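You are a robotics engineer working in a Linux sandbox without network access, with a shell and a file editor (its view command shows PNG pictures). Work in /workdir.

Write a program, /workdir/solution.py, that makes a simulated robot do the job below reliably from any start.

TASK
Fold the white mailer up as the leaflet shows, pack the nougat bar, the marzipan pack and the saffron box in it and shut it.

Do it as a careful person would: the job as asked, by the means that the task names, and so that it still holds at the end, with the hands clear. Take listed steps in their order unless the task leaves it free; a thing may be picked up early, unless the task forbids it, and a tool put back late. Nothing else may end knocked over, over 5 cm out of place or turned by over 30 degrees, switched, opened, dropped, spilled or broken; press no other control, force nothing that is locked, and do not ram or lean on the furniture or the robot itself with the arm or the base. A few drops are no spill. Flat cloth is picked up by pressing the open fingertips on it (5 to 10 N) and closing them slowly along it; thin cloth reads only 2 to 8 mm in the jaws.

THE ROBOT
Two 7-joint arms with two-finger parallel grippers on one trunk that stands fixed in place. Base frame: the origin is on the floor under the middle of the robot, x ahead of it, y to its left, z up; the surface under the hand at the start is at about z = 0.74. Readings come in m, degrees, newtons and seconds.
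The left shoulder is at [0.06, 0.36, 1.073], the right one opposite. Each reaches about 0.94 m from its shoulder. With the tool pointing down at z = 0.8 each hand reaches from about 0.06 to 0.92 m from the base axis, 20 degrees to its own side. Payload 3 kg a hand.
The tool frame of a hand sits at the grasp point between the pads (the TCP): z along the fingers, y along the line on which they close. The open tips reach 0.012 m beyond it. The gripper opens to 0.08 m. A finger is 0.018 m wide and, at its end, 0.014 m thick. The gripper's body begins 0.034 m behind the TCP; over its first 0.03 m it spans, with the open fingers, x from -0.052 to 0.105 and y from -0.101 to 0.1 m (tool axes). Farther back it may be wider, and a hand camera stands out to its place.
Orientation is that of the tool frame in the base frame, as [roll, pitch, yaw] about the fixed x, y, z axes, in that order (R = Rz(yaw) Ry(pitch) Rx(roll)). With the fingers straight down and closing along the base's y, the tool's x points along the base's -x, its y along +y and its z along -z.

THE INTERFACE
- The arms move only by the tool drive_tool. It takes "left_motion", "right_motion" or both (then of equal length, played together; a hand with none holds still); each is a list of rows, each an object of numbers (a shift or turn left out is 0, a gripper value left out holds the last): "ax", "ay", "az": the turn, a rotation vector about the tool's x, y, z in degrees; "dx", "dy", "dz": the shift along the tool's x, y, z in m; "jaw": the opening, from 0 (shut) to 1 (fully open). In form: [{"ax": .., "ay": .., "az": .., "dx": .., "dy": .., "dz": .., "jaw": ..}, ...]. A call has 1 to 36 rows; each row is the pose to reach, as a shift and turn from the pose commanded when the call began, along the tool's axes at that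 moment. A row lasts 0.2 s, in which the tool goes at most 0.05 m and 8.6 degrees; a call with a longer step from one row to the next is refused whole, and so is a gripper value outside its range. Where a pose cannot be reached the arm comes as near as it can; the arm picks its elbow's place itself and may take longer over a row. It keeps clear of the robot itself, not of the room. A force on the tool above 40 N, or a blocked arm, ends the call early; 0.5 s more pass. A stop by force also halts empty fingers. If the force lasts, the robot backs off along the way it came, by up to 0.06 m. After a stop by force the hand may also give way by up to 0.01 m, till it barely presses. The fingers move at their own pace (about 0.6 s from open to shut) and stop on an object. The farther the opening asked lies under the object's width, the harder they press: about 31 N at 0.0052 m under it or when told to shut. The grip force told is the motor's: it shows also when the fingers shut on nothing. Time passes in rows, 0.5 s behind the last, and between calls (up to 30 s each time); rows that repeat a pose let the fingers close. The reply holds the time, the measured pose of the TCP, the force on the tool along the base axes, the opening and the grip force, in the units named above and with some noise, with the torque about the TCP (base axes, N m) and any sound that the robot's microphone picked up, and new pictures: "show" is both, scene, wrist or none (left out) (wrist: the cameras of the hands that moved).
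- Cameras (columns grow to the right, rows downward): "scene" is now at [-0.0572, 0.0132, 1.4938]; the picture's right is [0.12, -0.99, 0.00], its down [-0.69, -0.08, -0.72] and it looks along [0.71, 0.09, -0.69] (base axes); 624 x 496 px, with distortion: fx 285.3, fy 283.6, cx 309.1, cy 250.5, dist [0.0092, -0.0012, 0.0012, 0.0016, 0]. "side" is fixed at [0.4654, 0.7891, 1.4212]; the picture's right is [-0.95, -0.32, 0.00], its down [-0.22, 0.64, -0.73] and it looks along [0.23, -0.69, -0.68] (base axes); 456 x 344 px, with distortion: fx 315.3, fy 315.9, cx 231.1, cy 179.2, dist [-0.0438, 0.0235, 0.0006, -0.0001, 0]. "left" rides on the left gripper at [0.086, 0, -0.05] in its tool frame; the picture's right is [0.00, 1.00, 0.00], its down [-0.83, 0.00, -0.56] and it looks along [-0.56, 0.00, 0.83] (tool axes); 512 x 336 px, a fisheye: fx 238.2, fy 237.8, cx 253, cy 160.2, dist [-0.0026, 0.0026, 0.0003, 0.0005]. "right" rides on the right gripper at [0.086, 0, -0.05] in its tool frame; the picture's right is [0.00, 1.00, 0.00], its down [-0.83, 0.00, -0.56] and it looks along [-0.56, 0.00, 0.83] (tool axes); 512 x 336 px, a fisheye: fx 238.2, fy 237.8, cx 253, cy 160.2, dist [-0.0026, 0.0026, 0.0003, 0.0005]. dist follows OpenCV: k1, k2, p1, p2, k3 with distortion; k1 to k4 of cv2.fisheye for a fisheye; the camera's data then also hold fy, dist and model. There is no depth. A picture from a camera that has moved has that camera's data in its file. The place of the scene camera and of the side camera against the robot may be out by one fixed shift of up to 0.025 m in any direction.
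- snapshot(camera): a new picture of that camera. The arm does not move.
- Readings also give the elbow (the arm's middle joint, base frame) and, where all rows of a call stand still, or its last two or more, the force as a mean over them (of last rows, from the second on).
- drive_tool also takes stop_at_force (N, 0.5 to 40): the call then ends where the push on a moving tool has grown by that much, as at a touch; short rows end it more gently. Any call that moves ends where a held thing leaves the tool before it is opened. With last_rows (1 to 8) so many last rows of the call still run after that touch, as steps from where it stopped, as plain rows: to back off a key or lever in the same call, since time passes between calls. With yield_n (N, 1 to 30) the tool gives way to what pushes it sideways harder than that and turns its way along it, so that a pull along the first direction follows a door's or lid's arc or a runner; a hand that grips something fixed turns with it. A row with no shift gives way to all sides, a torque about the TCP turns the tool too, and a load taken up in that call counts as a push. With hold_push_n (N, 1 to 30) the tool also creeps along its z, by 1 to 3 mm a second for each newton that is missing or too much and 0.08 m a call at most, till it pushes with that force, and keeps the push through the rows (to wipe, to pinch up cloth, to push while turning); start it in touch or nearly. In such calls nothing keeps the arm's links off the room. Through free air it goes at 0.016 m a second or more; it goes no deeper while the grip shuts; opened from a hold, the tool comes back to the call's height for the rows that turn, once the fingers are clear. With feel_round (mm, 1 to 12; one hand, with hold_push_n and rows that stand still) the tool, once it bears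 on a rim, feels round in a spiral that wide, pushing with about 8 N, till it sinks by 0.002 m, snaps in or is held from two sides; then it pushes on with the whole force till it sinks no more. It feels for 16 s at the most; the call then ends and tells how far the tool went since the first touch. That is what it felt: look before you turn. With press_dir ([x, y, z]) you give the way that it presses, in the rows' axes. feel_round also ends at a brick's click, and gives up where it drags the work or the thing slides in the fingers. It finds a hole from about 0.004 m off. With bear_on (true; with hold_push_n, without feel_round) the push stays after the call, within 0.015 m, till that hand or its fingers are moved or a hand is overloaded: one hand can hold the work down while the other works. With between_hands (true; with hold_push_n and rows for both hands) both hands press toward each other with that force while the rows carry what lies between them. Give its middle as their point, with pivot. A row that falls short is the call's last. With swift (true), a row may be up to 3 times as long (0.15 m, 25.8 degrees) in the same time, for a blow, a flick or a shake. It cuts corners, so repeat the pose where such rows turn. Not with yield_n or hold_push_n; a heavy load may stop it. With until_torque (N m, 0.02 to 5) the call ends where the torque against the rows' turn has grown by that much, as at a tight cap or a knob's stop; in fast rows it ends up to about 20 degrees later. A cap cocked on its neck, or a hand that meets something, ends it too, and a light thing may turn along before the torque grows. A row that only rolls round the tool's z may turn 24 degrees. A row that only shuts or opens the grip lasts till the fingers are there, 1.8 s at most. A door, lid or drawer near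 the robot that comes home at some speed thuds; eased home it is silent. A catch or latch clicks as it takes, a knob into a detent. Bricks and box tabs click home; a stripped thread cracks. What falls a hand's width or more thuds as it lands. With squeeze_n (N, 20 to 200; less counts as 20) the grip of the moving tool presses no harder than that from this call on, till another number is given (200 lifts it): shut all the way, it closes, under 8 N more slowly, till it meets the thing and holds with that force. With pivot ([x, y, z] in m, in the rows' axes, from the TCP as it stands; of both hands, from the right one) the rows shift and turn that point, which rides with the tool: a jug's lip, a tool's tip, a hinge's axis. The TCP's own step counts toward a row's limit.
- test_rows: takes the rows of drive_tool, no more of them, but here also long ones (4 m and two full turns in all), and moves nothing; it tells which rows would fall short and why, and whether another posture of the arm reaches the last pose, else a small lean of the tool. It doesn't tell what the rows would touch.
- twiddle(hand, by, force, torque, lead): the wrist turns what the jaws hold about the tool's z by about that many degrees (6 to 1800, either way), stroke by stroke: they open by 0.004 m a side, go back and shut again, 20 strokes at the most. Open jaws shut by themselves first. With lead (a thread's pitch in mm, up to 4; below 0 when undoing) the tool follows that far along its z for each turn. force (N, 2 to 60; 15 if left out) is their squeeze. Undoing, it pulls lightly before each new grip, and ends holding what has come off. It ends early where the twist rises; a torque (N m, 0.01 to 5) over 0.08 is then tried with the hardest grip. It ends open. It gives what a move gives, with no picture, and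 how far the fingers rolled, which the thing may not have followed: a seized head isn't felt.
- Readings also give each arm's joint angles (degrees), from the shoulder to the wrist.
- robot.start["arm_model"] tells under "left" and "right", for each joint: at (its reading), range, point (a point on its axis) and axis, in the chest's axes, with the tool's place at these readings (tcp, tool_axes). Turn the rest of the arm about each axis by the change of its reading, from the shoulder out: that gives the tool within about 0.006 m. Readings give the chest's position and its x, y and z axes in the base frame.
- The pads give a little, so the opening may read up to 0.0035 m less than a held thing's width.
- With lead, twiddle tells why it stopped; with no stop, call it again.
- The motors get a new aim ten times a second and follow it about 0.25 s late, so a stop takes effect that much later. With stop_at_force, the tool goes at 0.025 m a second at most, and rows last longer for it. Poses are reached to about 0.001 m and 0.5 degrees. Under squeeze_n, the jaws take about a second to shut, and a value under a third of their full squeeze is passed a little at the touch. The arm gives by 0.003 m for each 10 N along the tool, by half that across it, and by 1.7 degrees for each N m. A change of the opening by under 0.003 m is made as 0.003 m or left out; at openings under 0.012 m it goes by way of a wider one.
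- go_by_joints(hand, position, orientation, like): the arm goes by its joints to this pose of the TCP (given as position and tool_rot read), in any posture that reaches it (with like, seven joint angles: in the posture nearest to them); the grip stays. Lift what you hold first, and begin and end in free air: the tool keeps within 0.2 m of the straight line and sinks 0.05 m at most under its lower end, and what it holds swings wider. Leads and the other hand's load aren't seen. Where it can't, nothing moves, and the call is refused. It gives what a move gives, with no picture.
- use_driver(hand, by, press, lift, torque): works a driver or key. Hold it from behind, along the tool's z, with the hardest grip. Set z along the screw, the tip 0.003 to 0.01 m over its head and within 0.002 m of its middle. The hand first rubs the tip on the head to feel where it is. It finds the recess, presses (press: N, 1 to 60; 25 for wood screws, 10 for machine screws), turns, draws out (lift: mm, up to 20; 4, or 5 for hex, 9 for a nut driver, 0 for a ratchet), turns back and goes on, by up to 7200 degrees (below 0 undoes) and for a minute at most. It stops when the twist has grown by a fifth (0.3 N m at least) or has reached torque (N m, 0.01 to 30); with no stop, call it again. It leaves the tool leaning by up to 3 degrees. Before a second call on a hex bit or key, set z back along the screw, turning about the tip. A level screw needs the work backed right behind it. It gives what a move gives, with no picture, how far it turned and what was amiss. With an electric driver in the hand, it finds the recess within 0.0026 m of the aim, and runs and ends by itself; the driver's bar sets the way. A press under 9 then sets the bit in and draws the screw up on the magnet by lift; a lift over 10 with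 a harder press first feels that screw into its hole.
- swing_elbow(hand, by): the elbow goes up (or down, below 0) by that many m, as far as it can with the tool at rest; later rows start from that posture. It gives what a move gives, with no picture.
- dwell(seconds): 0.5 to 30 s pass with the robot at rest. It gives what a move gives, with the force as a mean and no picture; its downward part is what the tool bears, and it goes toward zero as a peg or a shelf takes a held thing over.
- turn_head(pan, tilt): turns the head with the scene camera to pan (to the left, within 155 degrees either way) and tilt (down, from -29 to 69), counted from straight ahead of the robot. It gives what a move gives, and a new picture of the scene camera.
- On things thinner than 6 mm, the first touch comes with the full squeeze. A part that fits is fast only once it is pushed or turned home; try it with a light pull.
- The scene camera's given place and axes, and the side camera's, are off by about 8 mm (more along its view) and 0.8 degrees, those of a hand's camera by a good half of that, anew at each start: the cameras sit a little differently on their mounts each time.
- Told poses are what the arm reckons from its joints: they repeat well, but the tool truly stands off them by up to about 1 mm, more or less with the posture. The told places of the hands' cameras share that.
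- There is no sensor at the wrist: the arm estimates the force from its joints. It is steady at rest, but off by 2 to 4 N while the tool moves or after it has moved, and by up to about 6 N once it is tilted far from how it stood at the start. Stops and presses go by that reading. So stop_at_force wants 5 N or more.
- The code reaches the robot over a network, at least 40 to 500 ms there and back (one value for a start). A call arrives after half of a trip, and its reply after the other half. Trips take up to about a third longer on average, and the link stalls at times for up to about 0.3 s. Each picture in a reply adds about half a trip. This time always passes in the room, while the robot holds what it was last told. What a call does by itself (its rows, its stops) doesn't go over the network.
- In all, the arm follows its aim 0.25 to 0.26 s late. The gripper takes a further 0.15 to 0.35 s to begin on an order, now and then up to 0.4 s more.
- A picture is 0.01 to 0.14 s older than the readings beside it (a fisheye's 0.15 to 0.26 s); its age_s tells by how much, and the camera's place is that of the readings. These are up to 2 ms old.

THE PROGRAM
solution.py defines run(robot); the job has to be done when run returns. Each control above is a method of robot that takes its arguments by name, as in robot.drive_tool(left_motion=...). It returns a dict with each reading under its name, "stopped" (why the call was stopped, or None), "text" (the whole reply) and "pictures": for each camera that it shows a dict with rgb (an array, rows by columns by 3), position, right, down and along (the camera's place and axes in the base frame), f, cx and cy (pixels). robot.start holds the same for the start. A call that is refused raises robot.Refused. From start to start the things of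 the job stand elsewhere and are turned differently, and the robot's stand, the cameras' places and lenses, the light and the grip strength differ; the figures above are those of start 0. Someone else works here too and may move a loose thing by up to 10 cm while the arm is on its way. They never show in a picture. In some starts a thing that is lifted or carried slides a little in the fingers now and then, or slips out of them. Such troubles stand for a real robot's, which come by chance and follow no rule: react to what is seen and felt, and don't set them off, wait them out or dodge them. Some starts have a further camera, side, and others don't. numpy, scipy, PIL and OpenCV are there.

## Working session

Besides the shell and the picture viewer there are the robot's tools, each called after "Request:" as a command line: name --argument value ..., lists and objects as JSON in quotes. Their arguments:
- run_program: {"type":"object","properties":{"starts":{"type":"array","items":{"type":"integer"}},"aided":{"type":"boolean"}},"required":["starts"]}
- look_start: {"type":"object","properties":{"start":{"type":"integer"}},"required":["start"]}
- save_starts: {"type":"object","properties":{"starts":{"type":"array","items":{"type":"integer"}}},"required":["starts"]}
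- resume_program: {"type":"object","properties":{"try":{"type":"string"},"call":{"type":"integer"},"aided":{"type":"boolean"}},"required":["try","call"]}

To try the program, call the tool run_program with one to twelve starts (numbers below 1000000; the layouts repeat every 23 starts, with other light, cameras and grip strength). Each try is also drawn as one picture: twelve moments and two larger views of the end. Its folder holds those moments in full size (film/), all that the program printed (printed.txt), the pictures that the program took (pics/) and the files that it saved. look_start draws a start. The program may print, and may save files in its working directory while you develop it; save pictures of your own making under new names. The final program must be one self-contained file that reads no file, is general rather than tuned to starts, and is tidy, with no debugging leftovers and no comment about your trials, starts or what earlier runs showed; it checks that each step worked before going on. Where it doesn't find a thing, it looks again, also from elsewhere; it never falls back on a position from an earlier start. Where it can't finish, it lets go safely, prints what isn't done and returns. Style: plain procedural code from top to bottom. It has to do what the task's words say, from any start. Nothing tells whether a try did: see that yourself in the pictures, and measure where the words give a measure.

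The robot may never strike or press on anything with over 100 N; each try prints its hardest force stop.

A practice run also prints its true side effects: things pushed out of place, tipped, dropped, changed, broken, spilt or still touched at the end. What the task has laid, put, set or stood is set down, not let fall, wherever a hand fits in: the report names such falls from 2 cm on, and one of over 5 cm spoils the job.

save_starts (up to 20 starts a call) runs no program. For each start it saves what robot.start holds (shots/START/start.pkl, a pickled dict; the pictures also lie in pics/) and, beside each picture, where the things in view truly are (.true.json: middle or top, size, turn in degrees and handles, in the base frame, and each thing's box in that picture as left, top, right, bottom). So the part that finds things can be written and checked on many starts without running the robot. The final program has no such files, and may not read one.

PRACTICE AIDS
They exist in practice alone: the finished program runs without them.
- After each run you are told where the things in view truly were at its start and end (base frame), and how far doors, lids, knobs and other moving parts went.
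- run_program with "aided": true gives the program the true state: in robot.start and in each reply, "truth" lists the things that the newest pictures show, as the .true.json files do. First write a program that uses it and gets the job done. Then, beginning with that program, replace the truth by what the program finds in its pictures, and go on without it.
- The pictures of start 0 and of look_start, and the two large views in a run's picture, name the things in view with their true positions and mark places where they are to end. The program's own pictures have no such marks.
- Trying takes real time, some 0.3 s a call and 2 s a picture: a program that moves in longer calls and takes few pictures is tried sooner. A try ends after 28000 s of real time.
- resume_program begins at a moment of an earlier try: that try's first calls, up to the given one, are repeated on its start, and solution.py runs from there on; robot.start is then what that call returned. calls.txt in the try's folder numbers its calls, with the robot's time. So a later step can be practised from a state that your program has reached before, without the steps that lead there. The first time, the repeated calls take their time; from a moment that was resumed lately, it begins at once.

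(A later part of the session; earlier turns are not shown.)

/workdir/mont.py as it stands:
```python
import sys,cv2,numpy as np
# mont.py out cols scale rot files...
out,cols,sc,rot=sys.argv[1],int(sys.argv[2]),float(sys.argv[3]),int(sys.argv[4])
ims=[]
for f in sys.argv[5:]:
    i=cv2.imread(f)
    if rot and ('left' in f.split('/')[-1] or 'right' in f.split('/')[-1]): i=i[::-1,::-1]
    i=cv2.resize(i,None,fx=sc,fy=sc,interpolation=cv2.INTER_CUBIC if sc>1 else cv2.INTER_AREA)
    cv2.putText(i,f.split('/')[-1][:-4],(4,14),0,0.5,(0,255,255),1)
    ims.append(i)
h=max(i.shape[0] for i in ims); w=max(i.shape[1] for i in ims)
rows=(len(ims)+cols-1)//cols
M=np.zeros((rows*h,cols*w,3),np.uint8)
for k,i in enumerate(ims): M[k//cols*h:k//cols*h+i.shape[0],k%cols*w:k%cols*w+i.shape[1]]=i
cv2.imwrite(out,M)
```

Request:
run_program --starts '[0]'

```text
start 0: the program ran to its end; ended at 28 s after 18 calls; force stops 0; side effects: none; picture: runs/004_start0/film.png
truly, at the start (base frame, m): white mailer middle [0.637, 0.217, 0.741], turned -9.0 degrees; nougat bar middle [0.668, -0.096, 0.754], turned -27.0 degrees; white mailer inside top [0.638, 0.221, 0.743], turned -9.0 degrees; marzipan pack middle [0.63, -0.172, 0.755], turned -27.0 degrees; saffron box middle [0.591, -0.248, 0.754], turned -27.0 degrees; white mailer left wall top middle [0.47, 0.242, 0.741], turned to 0.0 degrees (shut 90.0, open 0.0); white mailer left inner wall middle [0.434, 0.247, 0.741], turned to 0.0 degrees (shut 90.0, open 0.0); white mailer left outer wall middle [0.506, 0.236, 0.741], turned to -0.0 degrees (shut 90.0, open 0.0); white mailer left back ear middle [0.531, 0.322, 0.741], turned to 0.0 degrees (shut 90.0, open 0.0); white mailer left front ear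 middle [0.505, 0.147, 0.741], turned to -0.0 degrees (shut 90.0, open 0.0); white mailer left lid wing middle [0.553, 0.41, 0.741], turned to 0.0 degrees (shut 90.0, open 0.0); white mailer back wall middle [0.65, 0.306, 0.741], turned to -0.0 degrees (shut 90.0, open 0.0); white mailer front wall middle [0.624, 0.128, 0.741], turned to 0.0 degrees (shut 90.0, open 0.0); white mailer lid middle [0.663, 0.393, 0.741], turned to -0.0 degrees (shut 90.0, open 0.0); goods tray middle [0.63, -0.172, 0.746], turned -27.0 degrees; white mailer right back ear middle [0.769, 0.287, 0.741], turned to 0.0 degrees (shut 90.0, open 0.0)
truly, at the end (base frame, m): white mailer middle [0.637, 0.217, 0.741], turned -9.0 degrees; nougat bar middle [0.668, -0.096, 0.754], turned -27.0 degrees; white mailer inside top [0.638, 0.221, 0.743], turned -9.0 degrees; marzipan pack middle [0.63, -0.172, 0.755], turned -27.0 degrees; saffron box middle [0.591, -0.248, 0.754], turned -27.0 degrees; white mailer left front ear middle [0.505, 0.147, 0.741], turned to -0.0 degrees (shut 90.0, open 0.0); white mailer left outer wall middle [0.506, 0.236, 0.741], turned to -0.0 degrees (shut 90.0, open 0.0); white mailer left wall top middle [0.47, 0.242, 0.741], turned to 0.0 degrees (shut 90.0, open 0.0); white mailer front wall middle [0.624, 0.128, 0.741], turned to 0.0 degrees (shut 90.0, open 0.0); white mailer left inner wall middle [0.434, 0.247, 0.741], turned to 0.0 degrees (shut 90.0, open 0.0); white mailer left back ear middle [0.531, 0.322, 0.741], turned to 0.0 degrees (shut 90.0, open 0.0); white mailer back wall middle [0.65, 0.306, 0.741], turned to -0.0 degrees (shut 90.0, open 0.0); goods tray middle [0.63, -0.172, 0.746], turned -27.0 degrees; white mailer right front ear middle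 [0.743, 0.111, 0.741], turned to -0.0 degrees (shut 90.0, open 0.0); white mailer right outer wall middle [0.768, 0.197, 0.741], turned to -0.0 degrees (shut 90.0, open 0.0); white mailer left lid wing middle [0.553, 0.41, 0.741], turned to 0.0 degrees (shut 90.0, open 0.0)
truly, parts that move: white mailer left wall top turns from 90 (shut) to 0 (open) degrees: 0 at the start, 0 to 0 on the way, 0 at the end; white mailer left inner wall turns from 90 (shut) to 0 (open) degrees: 0 at the start, 0 to 0 on the way, 0 at the end; white mailer left outer wall turns from 90 (shut) to 0 (open) degrees: -0 at the start, -0 to -0 on the way, -0 at the end; white mailer left back ear turns from 90 (shut) to 0 (open) degrees: 0 at the start, 0 to 0 on the way, 0 at the end; white mailer left front ear turns from 90 (shut) to 0 (open) degrees: -0 at the start, -0 to -0 on the way, -0 at the end; white mailer left lid wing turns from 90 (shut) to 0 (open) degrees: 0 at the start, 0 to 0 on the way, 0 at the end; white mailer back wall turns from 90 (shut) to 0 (open) degrees: -0 at the start, -0 to -0 on the way, -0 at the end; white mailer front wall turns from 90 (shut) to 0 (open) degrees: 0 at the start, 0 to 0 on the way, 0 at the end
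clock: 8.9
left_position: [0.9117, 0.2936, 0.9292]
left_tool_rot: [-179.8, 30.1, 171.1]
left_ft_force: [0.8, 1.4, 1.2]
left_ft_torque: [-0.12, 0.35, -0.17]
left_grip_width: 0.08
left_finger_force: 0.0
left_joint angles: [-1.2, 54.1, 8.0, 67.5, -5.5, 28.8, -3.1]
left_elbow: [0.364, 0.355, 1.192]
right_position: [0.4998, -0.3999, 1.0495]
right_tool_rot: [180.0, 0.0, -180.0]
right_ft_force: [-3.4, 0.4, -0.7]
right_ft_torque: [-0.09, -0.29, 0.02]
right_grip_width: 0.08
right_finger_force: 0.0
right_joint angles: [-0.9, -16.8, -4.1, 140.2, -1.4, 56.6, -4.0]
right_elbow: [0.047, -0.366, 1.3991]
left joints allow a turn about the tool's z of: [230.0, -140.0]
chest position: [-0.0001, -0.0002, 1.0729]
chest axes: [[1.0, 0.0001, 0.0001], [-0.0001, 1.0, 0.0003], [-0.0001, -0.0003, 1.0]]
head pan, tilt: [7.0, 44.0]
taken
taken
taken
taken
```

```bash
cd /workdir; P=runs/004_start0/pics; ls $P | grep png; python3 mont.py m.png 2 1.9 1 $(ls $P/*_left.png | tail -4); python3 mont.py m2.png 2 1.9 1 $(ls $P/*_right.png | tail -4)
```

```text
000_left.png
000_right.png
000_scene.png
000_side.png
002_left.png
003_left.png
005_left.png
006_left.png
011_right.png
015_right.png
018_right.png
022_right.png
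```

View /workdir/m.png

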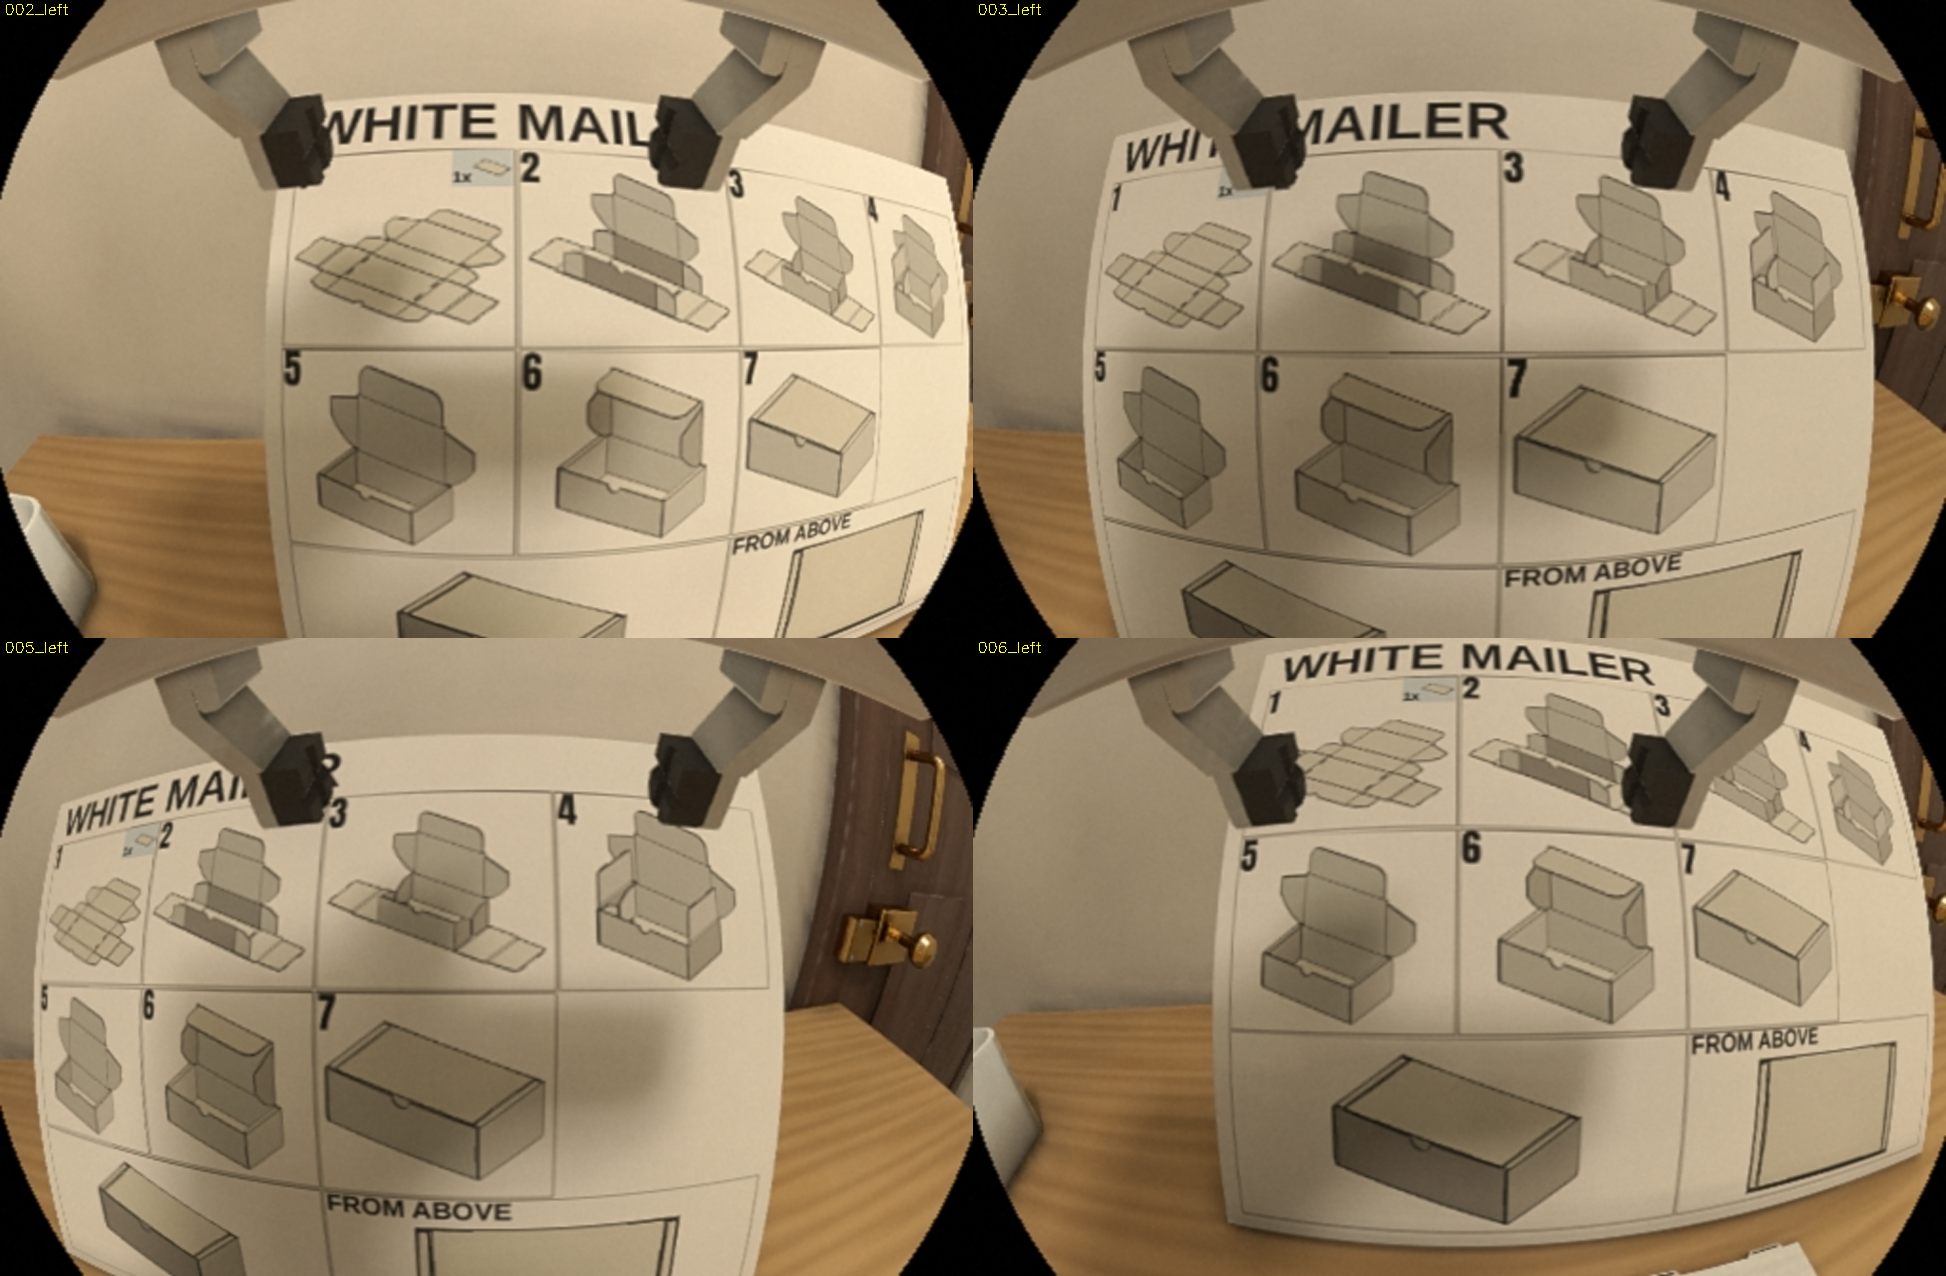

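View /workdir/m2.png

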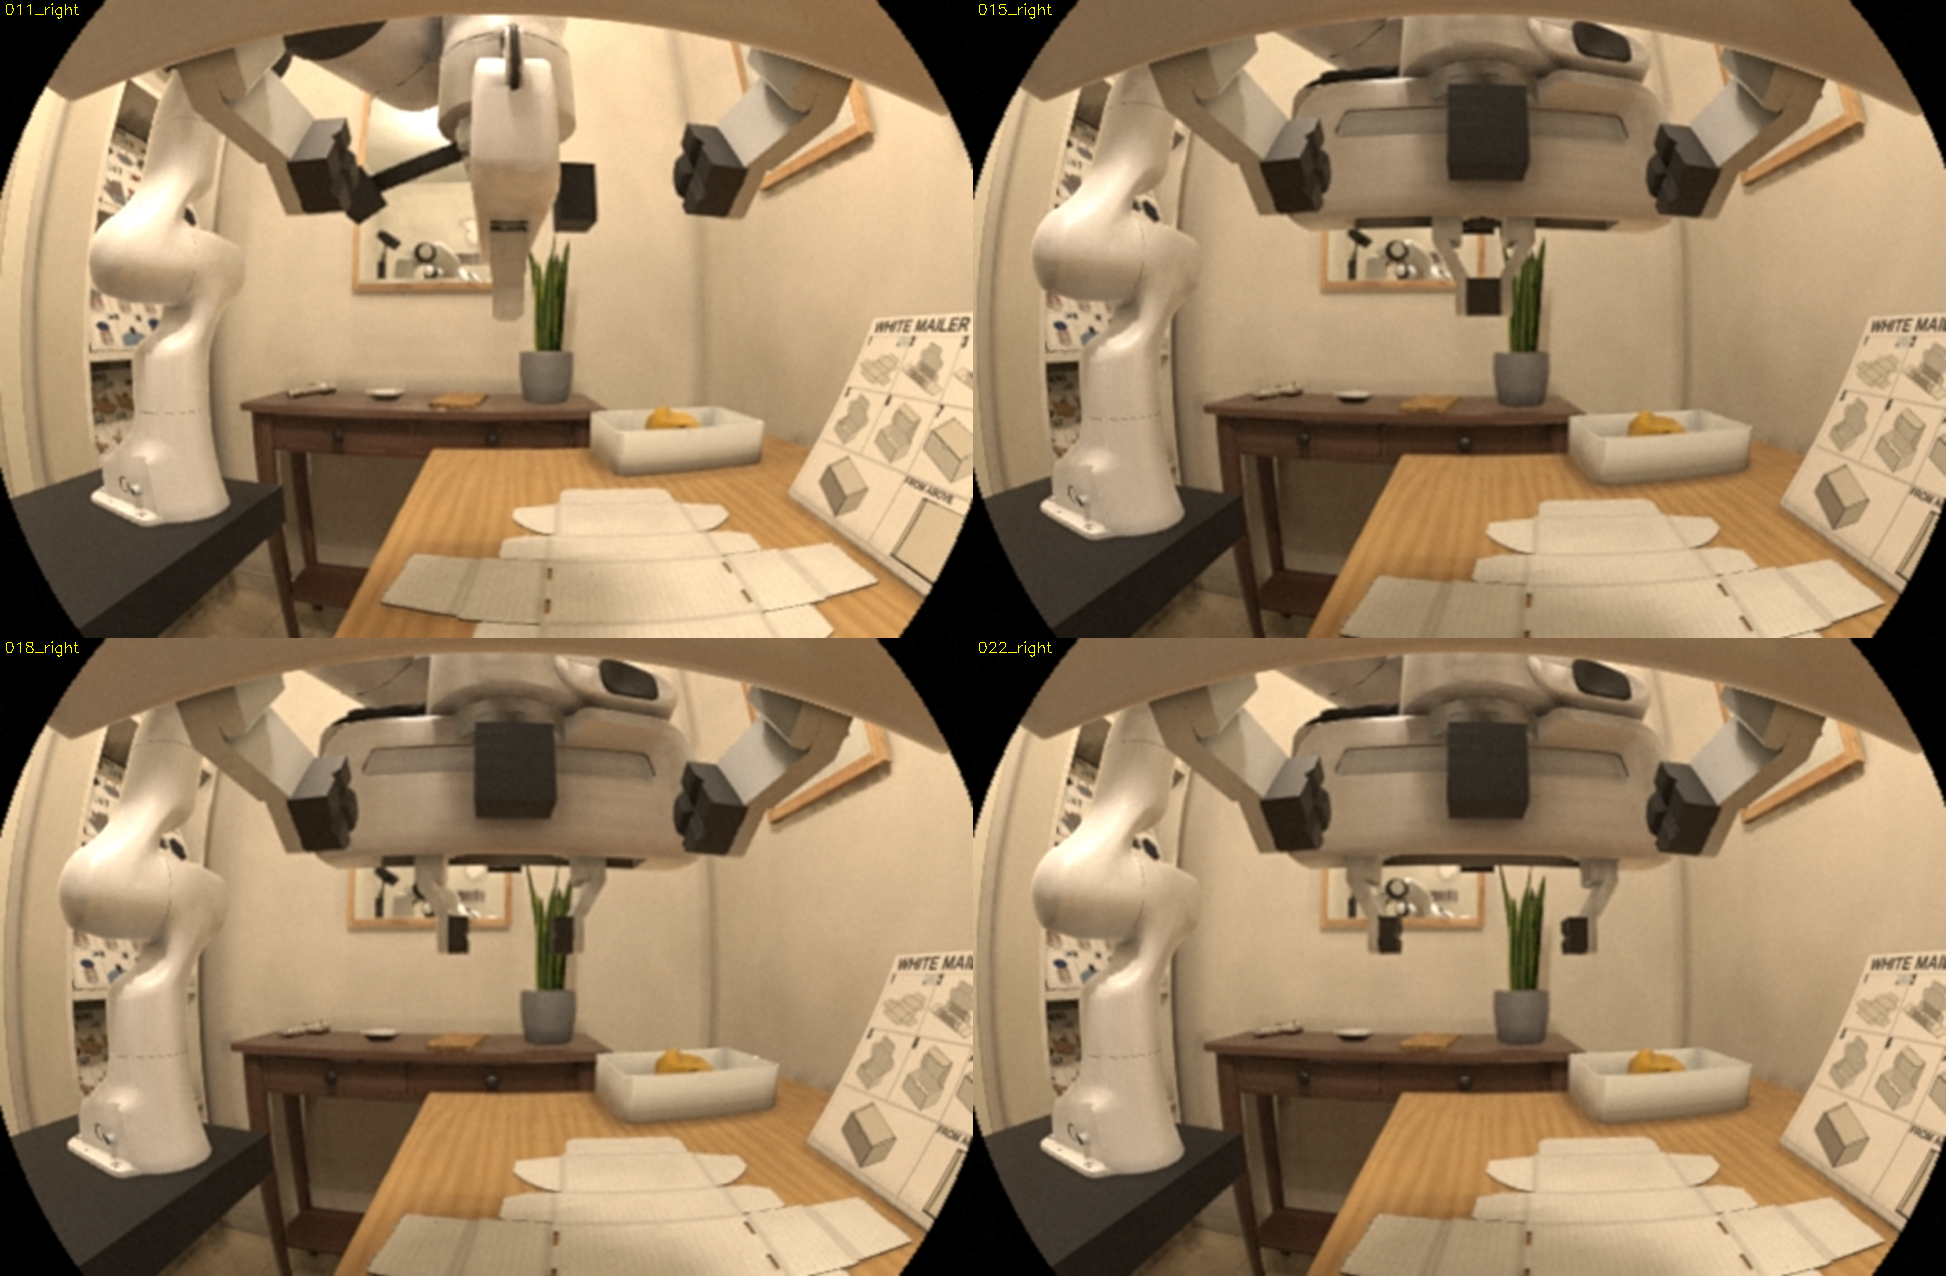

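```bash
cd /workdir; cat > geo.py <<'E'
import json,glob,numpy as np,collections
A=collections.defaultdict(list); allT=[]
for s in range(23):
    T={}
    for f in glob.glob(f'shots/{s}/pics/*.true.json'):
        for t in json.load(open(f))['things']: T[t['name']]=t
    c=np.array(T['white mailer']['centre']); y=np.radians(T['white mailer']['yaw'])
    R=np.array([[np.cos(y),-np.sin(y),0],[np.sin(y),np.cos(y),0],[0,0,1]])
    for n,t in T.items():
        if 'pivot' in t:
            A[n].append(np.r_[R.T@(np.array(t['pivot'])-c),R.T@(np.array(t['centre'])-c),R.T@np.array(t['axis']),t['shut_open']])
np.set_printoptions(precision=4,suppress=True,linewidth=200)
for n in sorted(A): print(n[13:].ljust(18),len(A[n]),np.mean(A[n],0))
E
python3 geo.py
cat > rect.py <<'E'
import json,cv2,numpy as np
def load(f):
    c=json.load(open(f[:-4]+'.json')); c['rgb']=cv2.imread(f)[:,:,::-1].copy(); return c
def project(c,P):
    P=np.asarray(P,float)-np.array(c['position'])
    x=P@np.array(c['right']);y=P@np.array(c['down']);z=P@np.array(c['along'])
    k=c.get('dist',[0]*5)
    if c.get('model')=='fisheye':
        r=np.hypot(x,y)+1e-12;t=np.arctan2(r,z);td=t*(1+k[0]*t**2+k[1]*t**4+k[2]*t**6+k[3]*t**8)
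        a,b=x/r*td,y/r*td
    else:
        x=x/z;y=y/z;r2=x*x+y*y;g=1+k[0]*r2+k[1]*r2**2+k[4]*r2**3
        a=x*g+2*k[2]*x*y+k[3]*(r2+2*x*x);b=y*g+k[2]*(r2+2*y*y)+2*k[3]*x*y
    return np.stack([c['cx']+c['f']*a,c['cy']+c.get('fy',c['f'])*b],-1)
def rectify(c,o,yaw,us,vs,z):
    U,V=np.meshgrid(us,vs);y=np.radians(yaw)
    P=np.stack([o[0]+U*np.cos(y)-V*np.sin(y),o[1]+U*np.sin(y)+V*np.cos(y),U*0+z],-1)
    q=project(c,P).astype(np.float32)
    return cv2.remap(c['rgb'],q[...,0],q[...,1],cv2.INTER_CUBIC)
if __name__=='__main__':
    c=load('runs/003_start0/pics/010_left.png')
    us=np.arange(-0.26,0.26,0.0003);vs=np.arange(0.31,-0.15,-0.0003)
    im=rectify(c,(0.637,0.217),-8.7,us,vs,0.743)[:,:,::-1].copy()
    for u in np.arange(-0.25,0.26,0.05):
        x=int(round((u+0.26)/0.0003));cv2.line(im,(x,0),(x,2000),(255,0,0),1);cv2.putText(im,'%.2f'%u,(x+2,14),0,0.5,(255,255,255))
    for v in np.arange(-0.1,0.31,0.05):
        x=int(round((0.31-v)/0.0003));cv2.line(im,(0,x),(2000,x),(255,0,0),1);cv2.putText(im,'%.2f'%v,(2,x-2),0,0.5,(255,255,255))
    cv2.imwrite('m.png',im)
E
python3 rect.py
```

```text
back wall          23 [ 0.      0.0565  0.     -0.      0.0902  0.      1.0005 -0.0004  0.     90.      0.    ]
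front wall         22 [-0.     -0.0565  0.      0.0001 -0.0898  0.     -1.0004  0.0004  0.     90.      0.    ]
left back ear      22 [-0.0948  0.0907  0.     -0.12    0.0886  0.      0.0004  1.0004  0.     90.      0.    ]
left front ear     17 [-0.0948 -0.0907  0.     -0.12   -0.0887  0.      0.0001  1.0002  0.     90.      0.    ]
left inner wall    15 [-0.172  -0.0003  0.     -0.2051 -0.0004  0.     -0.0006  1.0004  0.     90.      0.    ]
left lid wing      11 [-0.0872  0.1766  0.     -0.1119  0.1782  0.      0.0003  1.0008  0.     90.      0.    ]
left outer wall    20 [-0.0983 -0.0001  0.     -0.132  -0.0001  0.      0.0002  1.0004  0.     90.      0.    ]
left wall top      20 [-0.1653 -0.      0.     -0.1688 -0.0001  0.      0.0004  1.0005  0.     90.      0.    ]
lid                15 [-0.      0.1235  0.     -0.0001  0.1784  0.      1.001  -0.0003  0.     90.      0.    ]
right back ear     19 [ 0.0949  0.0908  0.      0.1201  0.0887  0.     -0.0007 -1.0006  0.     90.      0.    ]
right front ear    10 [ 0.0948 -0.0906  0.      0.12   -0.0886  0.      0.0006 -1.      0.     90.      0.    ]
right inner wall   6 [ 0.1722 -0.0001  0.      0.2053 -0.0002  0.     -0.0023 -1.0007  0.     90.      0.    ]
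right lid wing     7 [ 0.0869  0.1768  0.      0.1119  0.1783  0.     -0.     -1.0005  0.     90.      0.    ]
right outer wall   16 [ 0.0982  0.      0.      0.1321 -0.      0.     -0.0006 -1.0004  0.     90.      0.    ]
right wall top     7 [ 0.1653 -0.0004  0.      0.169  -0.0002  0.     -0.0025 -1.0008  0.     90.      0.    ]
tuck flap          5 [ 0.0005  0.233   0.      0.0003  0.263   0.      1.0012 -0.0028  0.     90.      0.    ]
```

View /workdir/m.png

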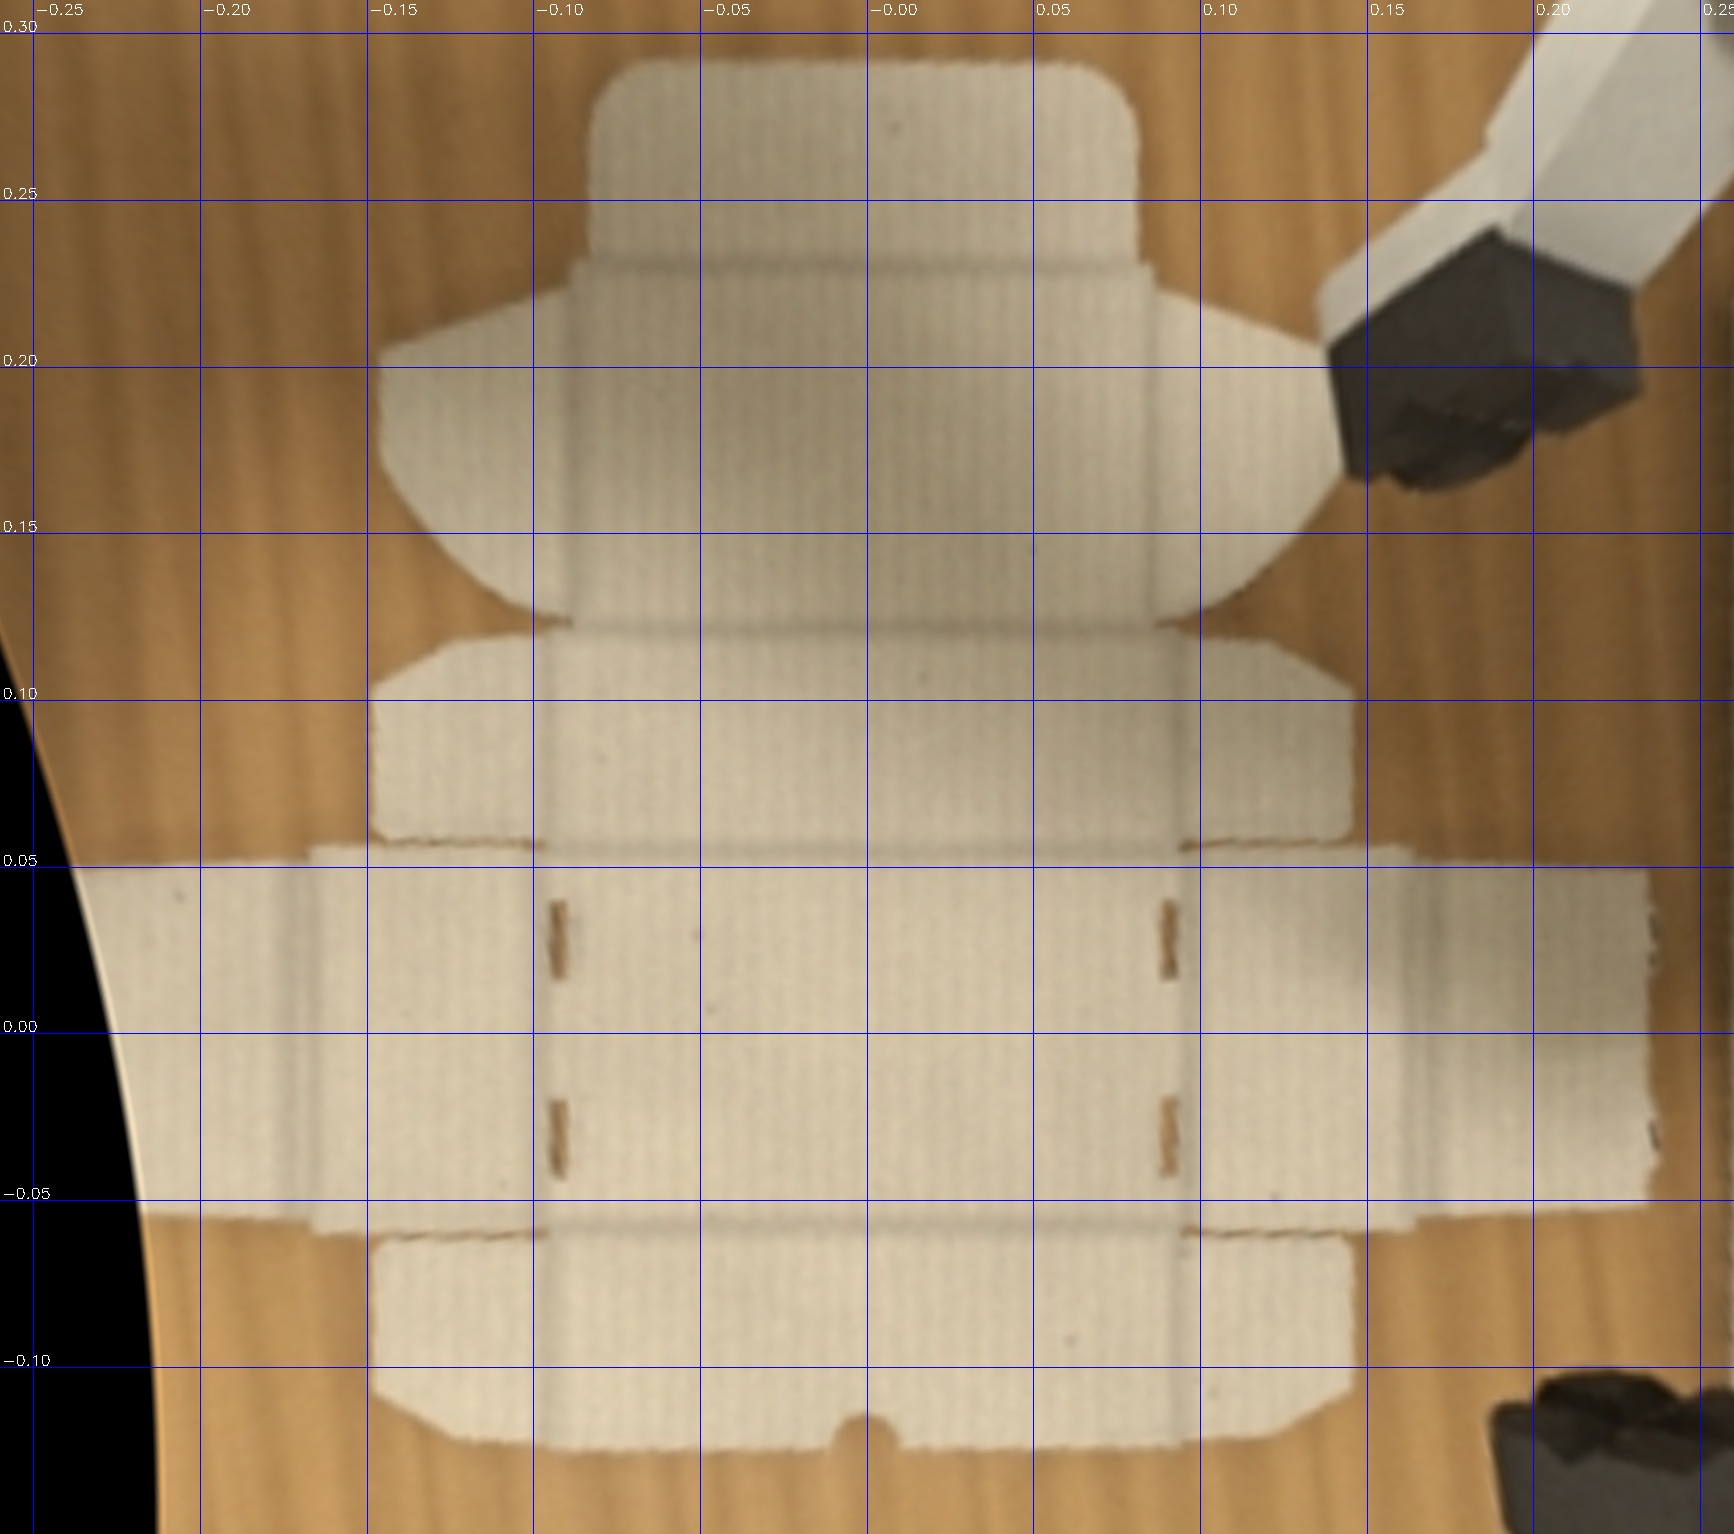

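```bash
cd /workdir; cat > base.py <<'E'
import numpy as np, cv2, json
from scipy.spatial.transform import Rotation as Rot
S={}
np.set_printoptions(precision=4,suppress=True,linewidth=200)
def Rz(a): return Rot.from_euler('z',a,degrees=True).as_matrix()
def Ry(a): return Rot.from_euler('y',a,degrees=True).as_matrix()
def Rx(a): return Rot.from_euler('x',a,degrees=True).as_matrix()
DOWN=np.diag([-1.,1,-1])
sin=lambda a:np.sin(np.radians(a)); cos=lambda a:np.cos(np.radians(a))
def meas(r,h): return np.array(r[h+'_position'],float),Rot.from_euler('xyz',r[h+'_tool_rot'],degrees=True).as_matrix()
def init(robot):
    S['robot']=robot; S['last']=robot.start; S['T']={}
    for h in('left','right'): S[h]=meas(robot.start,h)
    note(robot.start)
def note(r):
    for t in r.get('truth') or []: S['T'][t['name'].replace('white mailer ','')]=t
def setbox(c,yaw): S['o']=np.array([c[0],c[1],0.74]); S['B']=Rz(yaw)
def truebox():
    t=S['T']['white mailer']; setbox(t['centre'],t['yaw'])
def ori(cam,lean=0,toward=0):
    "box frame: camera on side cam (deg from +u), hand leaning by lean toward azimuth"
    return Rz(toward)@Ry(lean)@Rz(-toward)@Rz(cam+180)@DOWN
def tip(p,R,off=(0,0,0)):
    "pose with the finger point (tip middle + off, tool axes) at p (box frame, mm)"
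    R=S['B']@R
    return S['o']+S['B']@np.array(p,float)/1000-R@(np.array(off)/1000+[0,0,0.012]),R
def where(h):
    p,R=meas(S['last'],h); return S['B'].T@(p+R[:,2]*0.012-S['o'])*1000
def nsteps(a,b,step=0.04,turn=8):
    return int(np.ceil(max(np.linalg.norm(b[0]-a[0])/step,np.degrees(Rot.from_matrix(a[1].T@b[1]).magnitude())/turn,1)))
def lerp(a,b,t):
    return a[0]+(b[0]-a[0])*t, a[1]@Rot.from_rotvec(Rot.from_matrix(a[1].T@b[1]).as_rotvec()*t).as_matrix()
def row(c,p,jaw=None):
    d=c[1].T@(p[0]-c[0]); a=Rot.from_matrix(c[1].T@p[1]).as_rotvec(degrees=True)
    r=dict(dx=float(d[0]),dy=float(d[1]),dz=float(d[2]),ax=float(a[0]),ay=float(a[1]),az=float(a[2]))
    if jaw is not None: r['jaw']=float(jaw)
    return r
def move(left=None,right=None,jaw={},step=0.04,turn=8,**kw):
    W={h:(p if isinstance(p,list) else [p]) for h,p in(('left',left),('right',right)) if p is not None}
    P={h:[] for h in W}; A={h:S[h] for h in W}
    for k in range(max(len(w) for w in W.values())):
        T={h:W[h][min(k,len(W[h])-1)] for h in W}; T={h:(np.array(p[0],float),p[1]) for h,p in T.items()}
        n=max(nsteps(A[h],T[h],step,turn) for h in T)
        for h in T: P[h]+=[lerp(A[h],T[h],(i+1)/n) for i in range(n)]
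        A=T
    n=len(P[list(P)[0]])
    for i0 in range(0,n,36):
        m={h+'_motion':[row(S[h],p,jaw.get(h)) for p in P[h][i0:i0+36]] for h in P}
        r=S['robot'].drive_tool(**m,**kw); S['last']=r; note(r)
        extra=[l for l in r['text'].split('\n') if not l.startswith(('clock','left_','right_','chest','head','left joints','right joints'))]
        if extra: print('   !',extra)
        if r['stopped']:
            print('   STOP',r['stopped'])
            for h in P: S[h]=meas(r,h)
            return r
        for h in P:
            S[h]=P[h][i0:i0+36][-1]
            e=np.linalg.norm(meas(r,h)[0]-S[h][0])
            if e>0.006: print('   off',h,round(e,4))
    return r
def ab(n): return ''.join(w[0] for w in n.split()).upper()
def rep(tag,cam=None):
    r=S['last']; s=tag+' t=%.0f'%r['clock']
    for h in('left','right'): s+=' %s%s F%s w%.0f'%(h[0],np.round(where(h),1),np.round(S['B'].T@r[h+'_ft_force'],0),r[h+'_grip_width']*1000)
    print(s)
    seen={}
    for c in (cam or '').split():
        q=S['robot'].snapshot(camera=c); note(q)
        for t in q.get('truth') or []: seen[t['name'].replace('white mailer ','')]=t
    if seen:
        b=seen.get('white mailer')
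        print('     ',b and (np.round(S['B'].T@(np.array(b['centre'])-S['o'])*1000),b['yaw'],b['tilt']),' '.join('%s=%.0f'%(ab(n),t['now']) for n,t in sorted(seen.items()) if 'now' in t))
E
cat > t.py <<'E'
def run(robot):
    init(robot); truebox()
    RL=ori(-90,20,135); RR=ori(-90)
    move(left=tip([-50,25,120],RL),right=tip([60,-145,100],RR),jaw={'left':0,'right':0})
    move(left=tip([-50,25,20],RL),right=tip([60,-145,15],RR)); rep('above','scene')
    r=move(left=tip([-50,25,-5],RL),stop_at_force=10,step=0.002); rep('lefttouch'); print(r['text'])
    r=move(right=tip([60,-145,-5],RR),stop_at_force=6,step=0.002); rep('righttouch')
    z=where('right')[2]
    move(right=tip([60,-145,0.8],RR)); rep('r')
    for v in (-135,-133.5,-132.5,-131.5,-130.5):
        move(right=tip([60,v,0.8],RR)); rep('v%g'%v)
    def arc(a,r=65.5): return tip([60,-56.5-9-r*cos(a),0.8+r*sin(a)],RR)
    for a in (5,10,20,40):
        move(right=arc(a),step=0.003); rep('a%g'%a,'right')
    move(right=tip([60,-150,40],RR),step=0.01); rep('back','right scene')
E
cat base.py t.py > solution.py
```

```text
(no output)
```

Request:
run_program --starts '[2]' --aided true

```text
start 2: the program ran to its end; ended at 22 s after 22 calls; force stops 0; side effects: parcel is still touched; picture: runs/005_start2/film.png
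truly, at the start (base frame, m): white mailer middle [0.589, 0.194, 0.741], turned -89.0 degrees; nougat bar middle [0.673, -0.262, 0.754], turned -85.0 degrees; white mailer inside top [0.593, 0.194, 0.743], turned -89.0 degrees; marzipan pack middle [0.588, -0.269, 0.755], turned -85.0 degrees; saffron box middle [0.503, -0.277, 0.754], turned -85.0 degrees; goods tray middle [0.588, -0.269, 0.746], turned -85.0 degrees; white mailer front wall middle [0.5, 0.192, 0.741], turned to 0.0 degrees (shut 90.0, open 0.0); white mailer right outer wall middle [0.592, 0.062, 0.741], turned to -0.0 degrees (shut 90.0, open 0.0); white mailer right front ear middle [0.503, 0.072, 0.741], turned to -0.0 degrees (shut 90.0, open 0.0); white mailer back wall middle [0.68, 0.196, 0.741], turned to -0.0 degrees (shut 90.0, open 0.0); white mailer right wall top middle [0.593, 0.026, 0.741], turned to 0.0 degrees (shut 90.0, open 0.0); white mailer right back ear middle [0.681, 0.076, 0.741], turned to 0.0 degrees (shut 90.0, open 0.0); white mailer left outer wall middle [0.587, 0.326, 0.741], turned to -0.0 degrees (shut 90.0, open 0.0); white mailer left front ear middle [0.498, 0.313, 0.741], turned to -0.0 degrees (shut 90.0, open 0.0); white mailer right inner wall middle [0.594, -0.011, 0.741], turned to 0.0 degrees (shut 90.0, open 0.0); white mailer left back ear middle [0.676, 0.316, 0.741], turned to 0.0 degrees (shut 90.0, open 0.0)
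truly, at the end (base frame, m): white mailer middle [0.59, 0.194, 0.741], turned -89.0 degrees; nougat bar middle [0.673, -0.262, 0.754], turned -85.0 degrees; white mailer inside top [0.594, 0.195, 0.743], turned -89.0 degrees; marzipan pack middle [0.588, -0.269, 0.755], turned -85.0 degrees; saffron box middle [0.503, -0.277, 0.754], turned -85.0 degrees; white mailer back wall middle [0.68, 0.197, 0.741], turned to -0.0 degrees (shut 90.0, open 0.0); white mailer left outer wall middle [0.587, 0.326, 0.742], turned to 0.0 degrees (shut 90.0, open 0.0); white mailer left back ear middle [0.676, 0.317, 0.742], turned to 0.0 degrees (shut 90.0, open 0.0); white mailer front wall middle [0.5, 0.192, 0.742], turned to 0.0 degrees (shut 90.0, open 0.0); white mailer right front ear middle [0.504, 0.072, 0.742], turned to 0.0 degrees (shut 90.0, open 0.0); white mailer left wall top middle [0.586, 0.363, 0.742], turned to -0.0 degrees (shut 90.0, open 0.0); white mailer left front ear middle [0.499, 0.312, 0.742], turned to 0.0 degrees (shut 90.0, open 0.0); white mailer left inner wall middle [0.585, 0.399, 0.742], turned to -0.0 degrees (shut 90.0, open 0.0); white mailer lid middle [0.768, 0.199, 0.742], turned to 0.0 degrees (shut 90.0, open 0.0); white mailer left lid wing middle [0.766, 0.31, 0.742], turned to 0.0 degrees (shut 90.0, open 0.0); white mailer right outer wall middle [0.593, 0.062, 0.742], turned to 0.0 degrees (shut 90.0, open 0.0)
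truly, parts that move: white mailer front wall turns from 90 (shut) to 0 (open) degrees: 0 at the start, 0 to 0 on the way, 0 at the end; white mailer right outer wall turns from 90 (shut) to 0 (open) degrees: -0 at the start, -0 to -0 on the way, 0 at the end; white mailer right front ear turns from 90 (shut) to 0 (open) degrees: -0 at the start, -0 to -0 on the way, 0 at the end; white mailer back wall turns from 90 (shut) to 0 (open) degrees: -0 at the start, -0 to -0 on the way, -0 at the end; white mailer right wall top turns from 90 (shut) to 0 (open) degrees: 0 at the start, 0 to 0 on the way, 0 at the end; white mailer right back ear turns from 90 (shut) to 0 (open) degrees: 0 at the start, 0 to 0 on the way, 0 at the end; white mailer left outer wall turns from 90 (shut) to 0 (open) degrees: -0 at the start, -0 to -0 on the way, 0 at the end; white mailer left front ear turns from 90 (shut) to 0 (open) degrees: -0 at the start, -0 to -0 on the way, 0 at the end
ue: [0.06, 0.08, -0.08]
right_grip_width: 0.0
right_finger_force: 18.9
right_joint angles: [36.2, 41.9, 15.6, 108.0, -19.5, 32.8, 63.5]
right_elbow: [0.2649, -0.182, 1.2551]
left joints allow a turn about the tool's z of: [250.0, -140.0]
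chest position: [-0.0001, 0.0002, 1.0728]
chest axes: [[1.0, 0.0, 0.0001], [0.0, 1.0, 0.0], [-0.0001, 0.0, 1.0]]
head pan, tilt: [-7.3, 49.7]
stopped in row 10 (left hand): the force on the tool changed by as much as was asked; the commanded pose now lies on the row's line, as far along as the tool got
   ! ["stopped in row 11 (right hand): the force on the tool changed by as much as was asked; the commanded pose now lies on the row's line, as far along as the tool got"]
   STOP stopped in row 11 (right hand): the force on the tool changed by as much as was asked; the commanded pose now lies on the row's line, as far along as the tool got
righttouch t=10 l[-50.2  25.5   8.5] F[ 0. -1.  1.] w0 r[  60.3 -144.9   -0.1] F[0. 0. 0.] w0
r t=11 l[-50.2  25.5   8.5] F[ 0. -1.  1.] w0 r[  60.2 -145.1    0.9] F[0. 1. 0.] w0
v-135 t=12 l[-50.2  25.5   8.6] F[-0. -1.  1.] w0 r[  59.8 -135.7    0.8] F[ 0.  0. -0.] w0
v-133.5 t=12 l[-50.2  25.5   8.5] F[ 0. -1.  1.] w0 r[  60.1 -134.4    0.7] F[ 1.  0. -0.] w0
v-132.5 t=13 l[-50.2  25.5   8.5] F[ 0. -1.  1.] w0 r[  60.1 -132.7    0.9] F[ 1. -1.  0.] w0
v-131.5 t=14 l[-50.2  25.5   8.6] F[ 0. -1.  1.] w0 r[  60.4 -131.8    0.7] F[ 0. -2. -0.] w0
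v-130.5 t=14 l[-50.3  25.7   8.6] F[-1. -0.  0.] w0 r[  59.6 -130.8    0.8] F[ 1. -2.  0.] w0
a5 t=16 l[-50.3  25.6   8.5] F[-1.  0.  0.] w0 r[  59.6 -130.8    6.2] F[-0.  1. -1.] w0
      (array([-1.,  1.,  1.]), -89.0, 0) BW=-0 FW=0 LBE=0 LFE=0 LIW=-0 LLW=0 LOW=0 LWT=-0 L=0 RFE=0 ROW=0
a10 t=16 l[-50.2  25.6   8.5] F[-1. -0.  1.] w0 r[  59.5 -131.    12.1] F[ 0. -0.  0.] w0
      (array([0., 1., 1.]), -89.0, 0) BW=-0 FW=0 LBE=0 LFE=0 LIW=-0 LLW=0 LOW=0 LWT=-0 L=0 RFE=0 ROW=0
a20 t=18 l[-50.2  25.5   8.5] F[-1. -0.  0.] w0 r[  60.1 -127.6   23.8] F[-0. -1. -0.] w0
      (array([0., 1., 1.]), -89.0, 0) BW=-0 FW=0 LBE=0 LFE=0 LIW=-0 LLW=0 LOW=0 LWT=-0 L=0 RFE=0 ROW=0
a40 t=20 l[-50.2  25.5   8.5] F[-1. -0.  0.] w0 r[  60.3 -115.8   43.1] F[ 2. -1. -1.] w0
      (array([0., 1., 1.]), -89.0, 0) BW=-0 FW=0 LBE=0 LFE=0 LIW=-0 LLW=0 LOW=0 LWT=-0 L=0 RFE=0 ROW=0
back t=22 l[-50.2  25.5   8.5] F[-1. -0.  0.] w0 r[  59.7 -149.6   39.9] F[ 1. -0. -0.] w0
      (array([0., 1., 1.]), -89.0, 0) BW=-0 FW=0 LBE=0 LFE=0 LIW=-0 LLW=0 LOW=0 LWT=-0 L=0 RFE=0 ROW=0
```

```bash
cd /workdir; python3 - <<'E'
s=open('base.py').read()
s=s.replace("if extra: print('   !',extra)","if extra: print('   !',[e[:160] for e in extra if e!=r['stopped']] or '',(r['stopped'] or '')[:70])").replace("            print('   STOP',r['stopped'])\n","")
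open('base.py','w').write(s)
E
cat > t.py <<'E'
def run(robot):
    init(robot); truebox()
    RL=ori(-90,20,135); RR=ori(-90)
    move(left=tip([-50,25,120],RL),right=tip([60,-145,100],RR),jaw={'left':0,'right':0})
    move(left=tip([-50,25,12],RL),right=tip([60,-145,10],RR)); rep('above')
    move(left=tip([-50,25,3],RL),right=tip([60,-140,0.8],RR),step=0.003); rep('pressed')
    for v in (-132,-130.5,-129.5):
        move(right=tip([60,v,0.8],RR)); rep('v%g'%v)
    def arc(a,r=64.5): return tip([60,-56.5-9-r*cos(a),0.8+r*sin(a)],RR)
    for a in (5,10,20,40):
        move(right=arc(a),step=0.003); rep('a%g'%a,'right')
    move(right=tip([60,-150,40],RR),step=0.01); rep('back','right scene')
E
cat base.py t.py > solution.py
```

```text
(no output)
```

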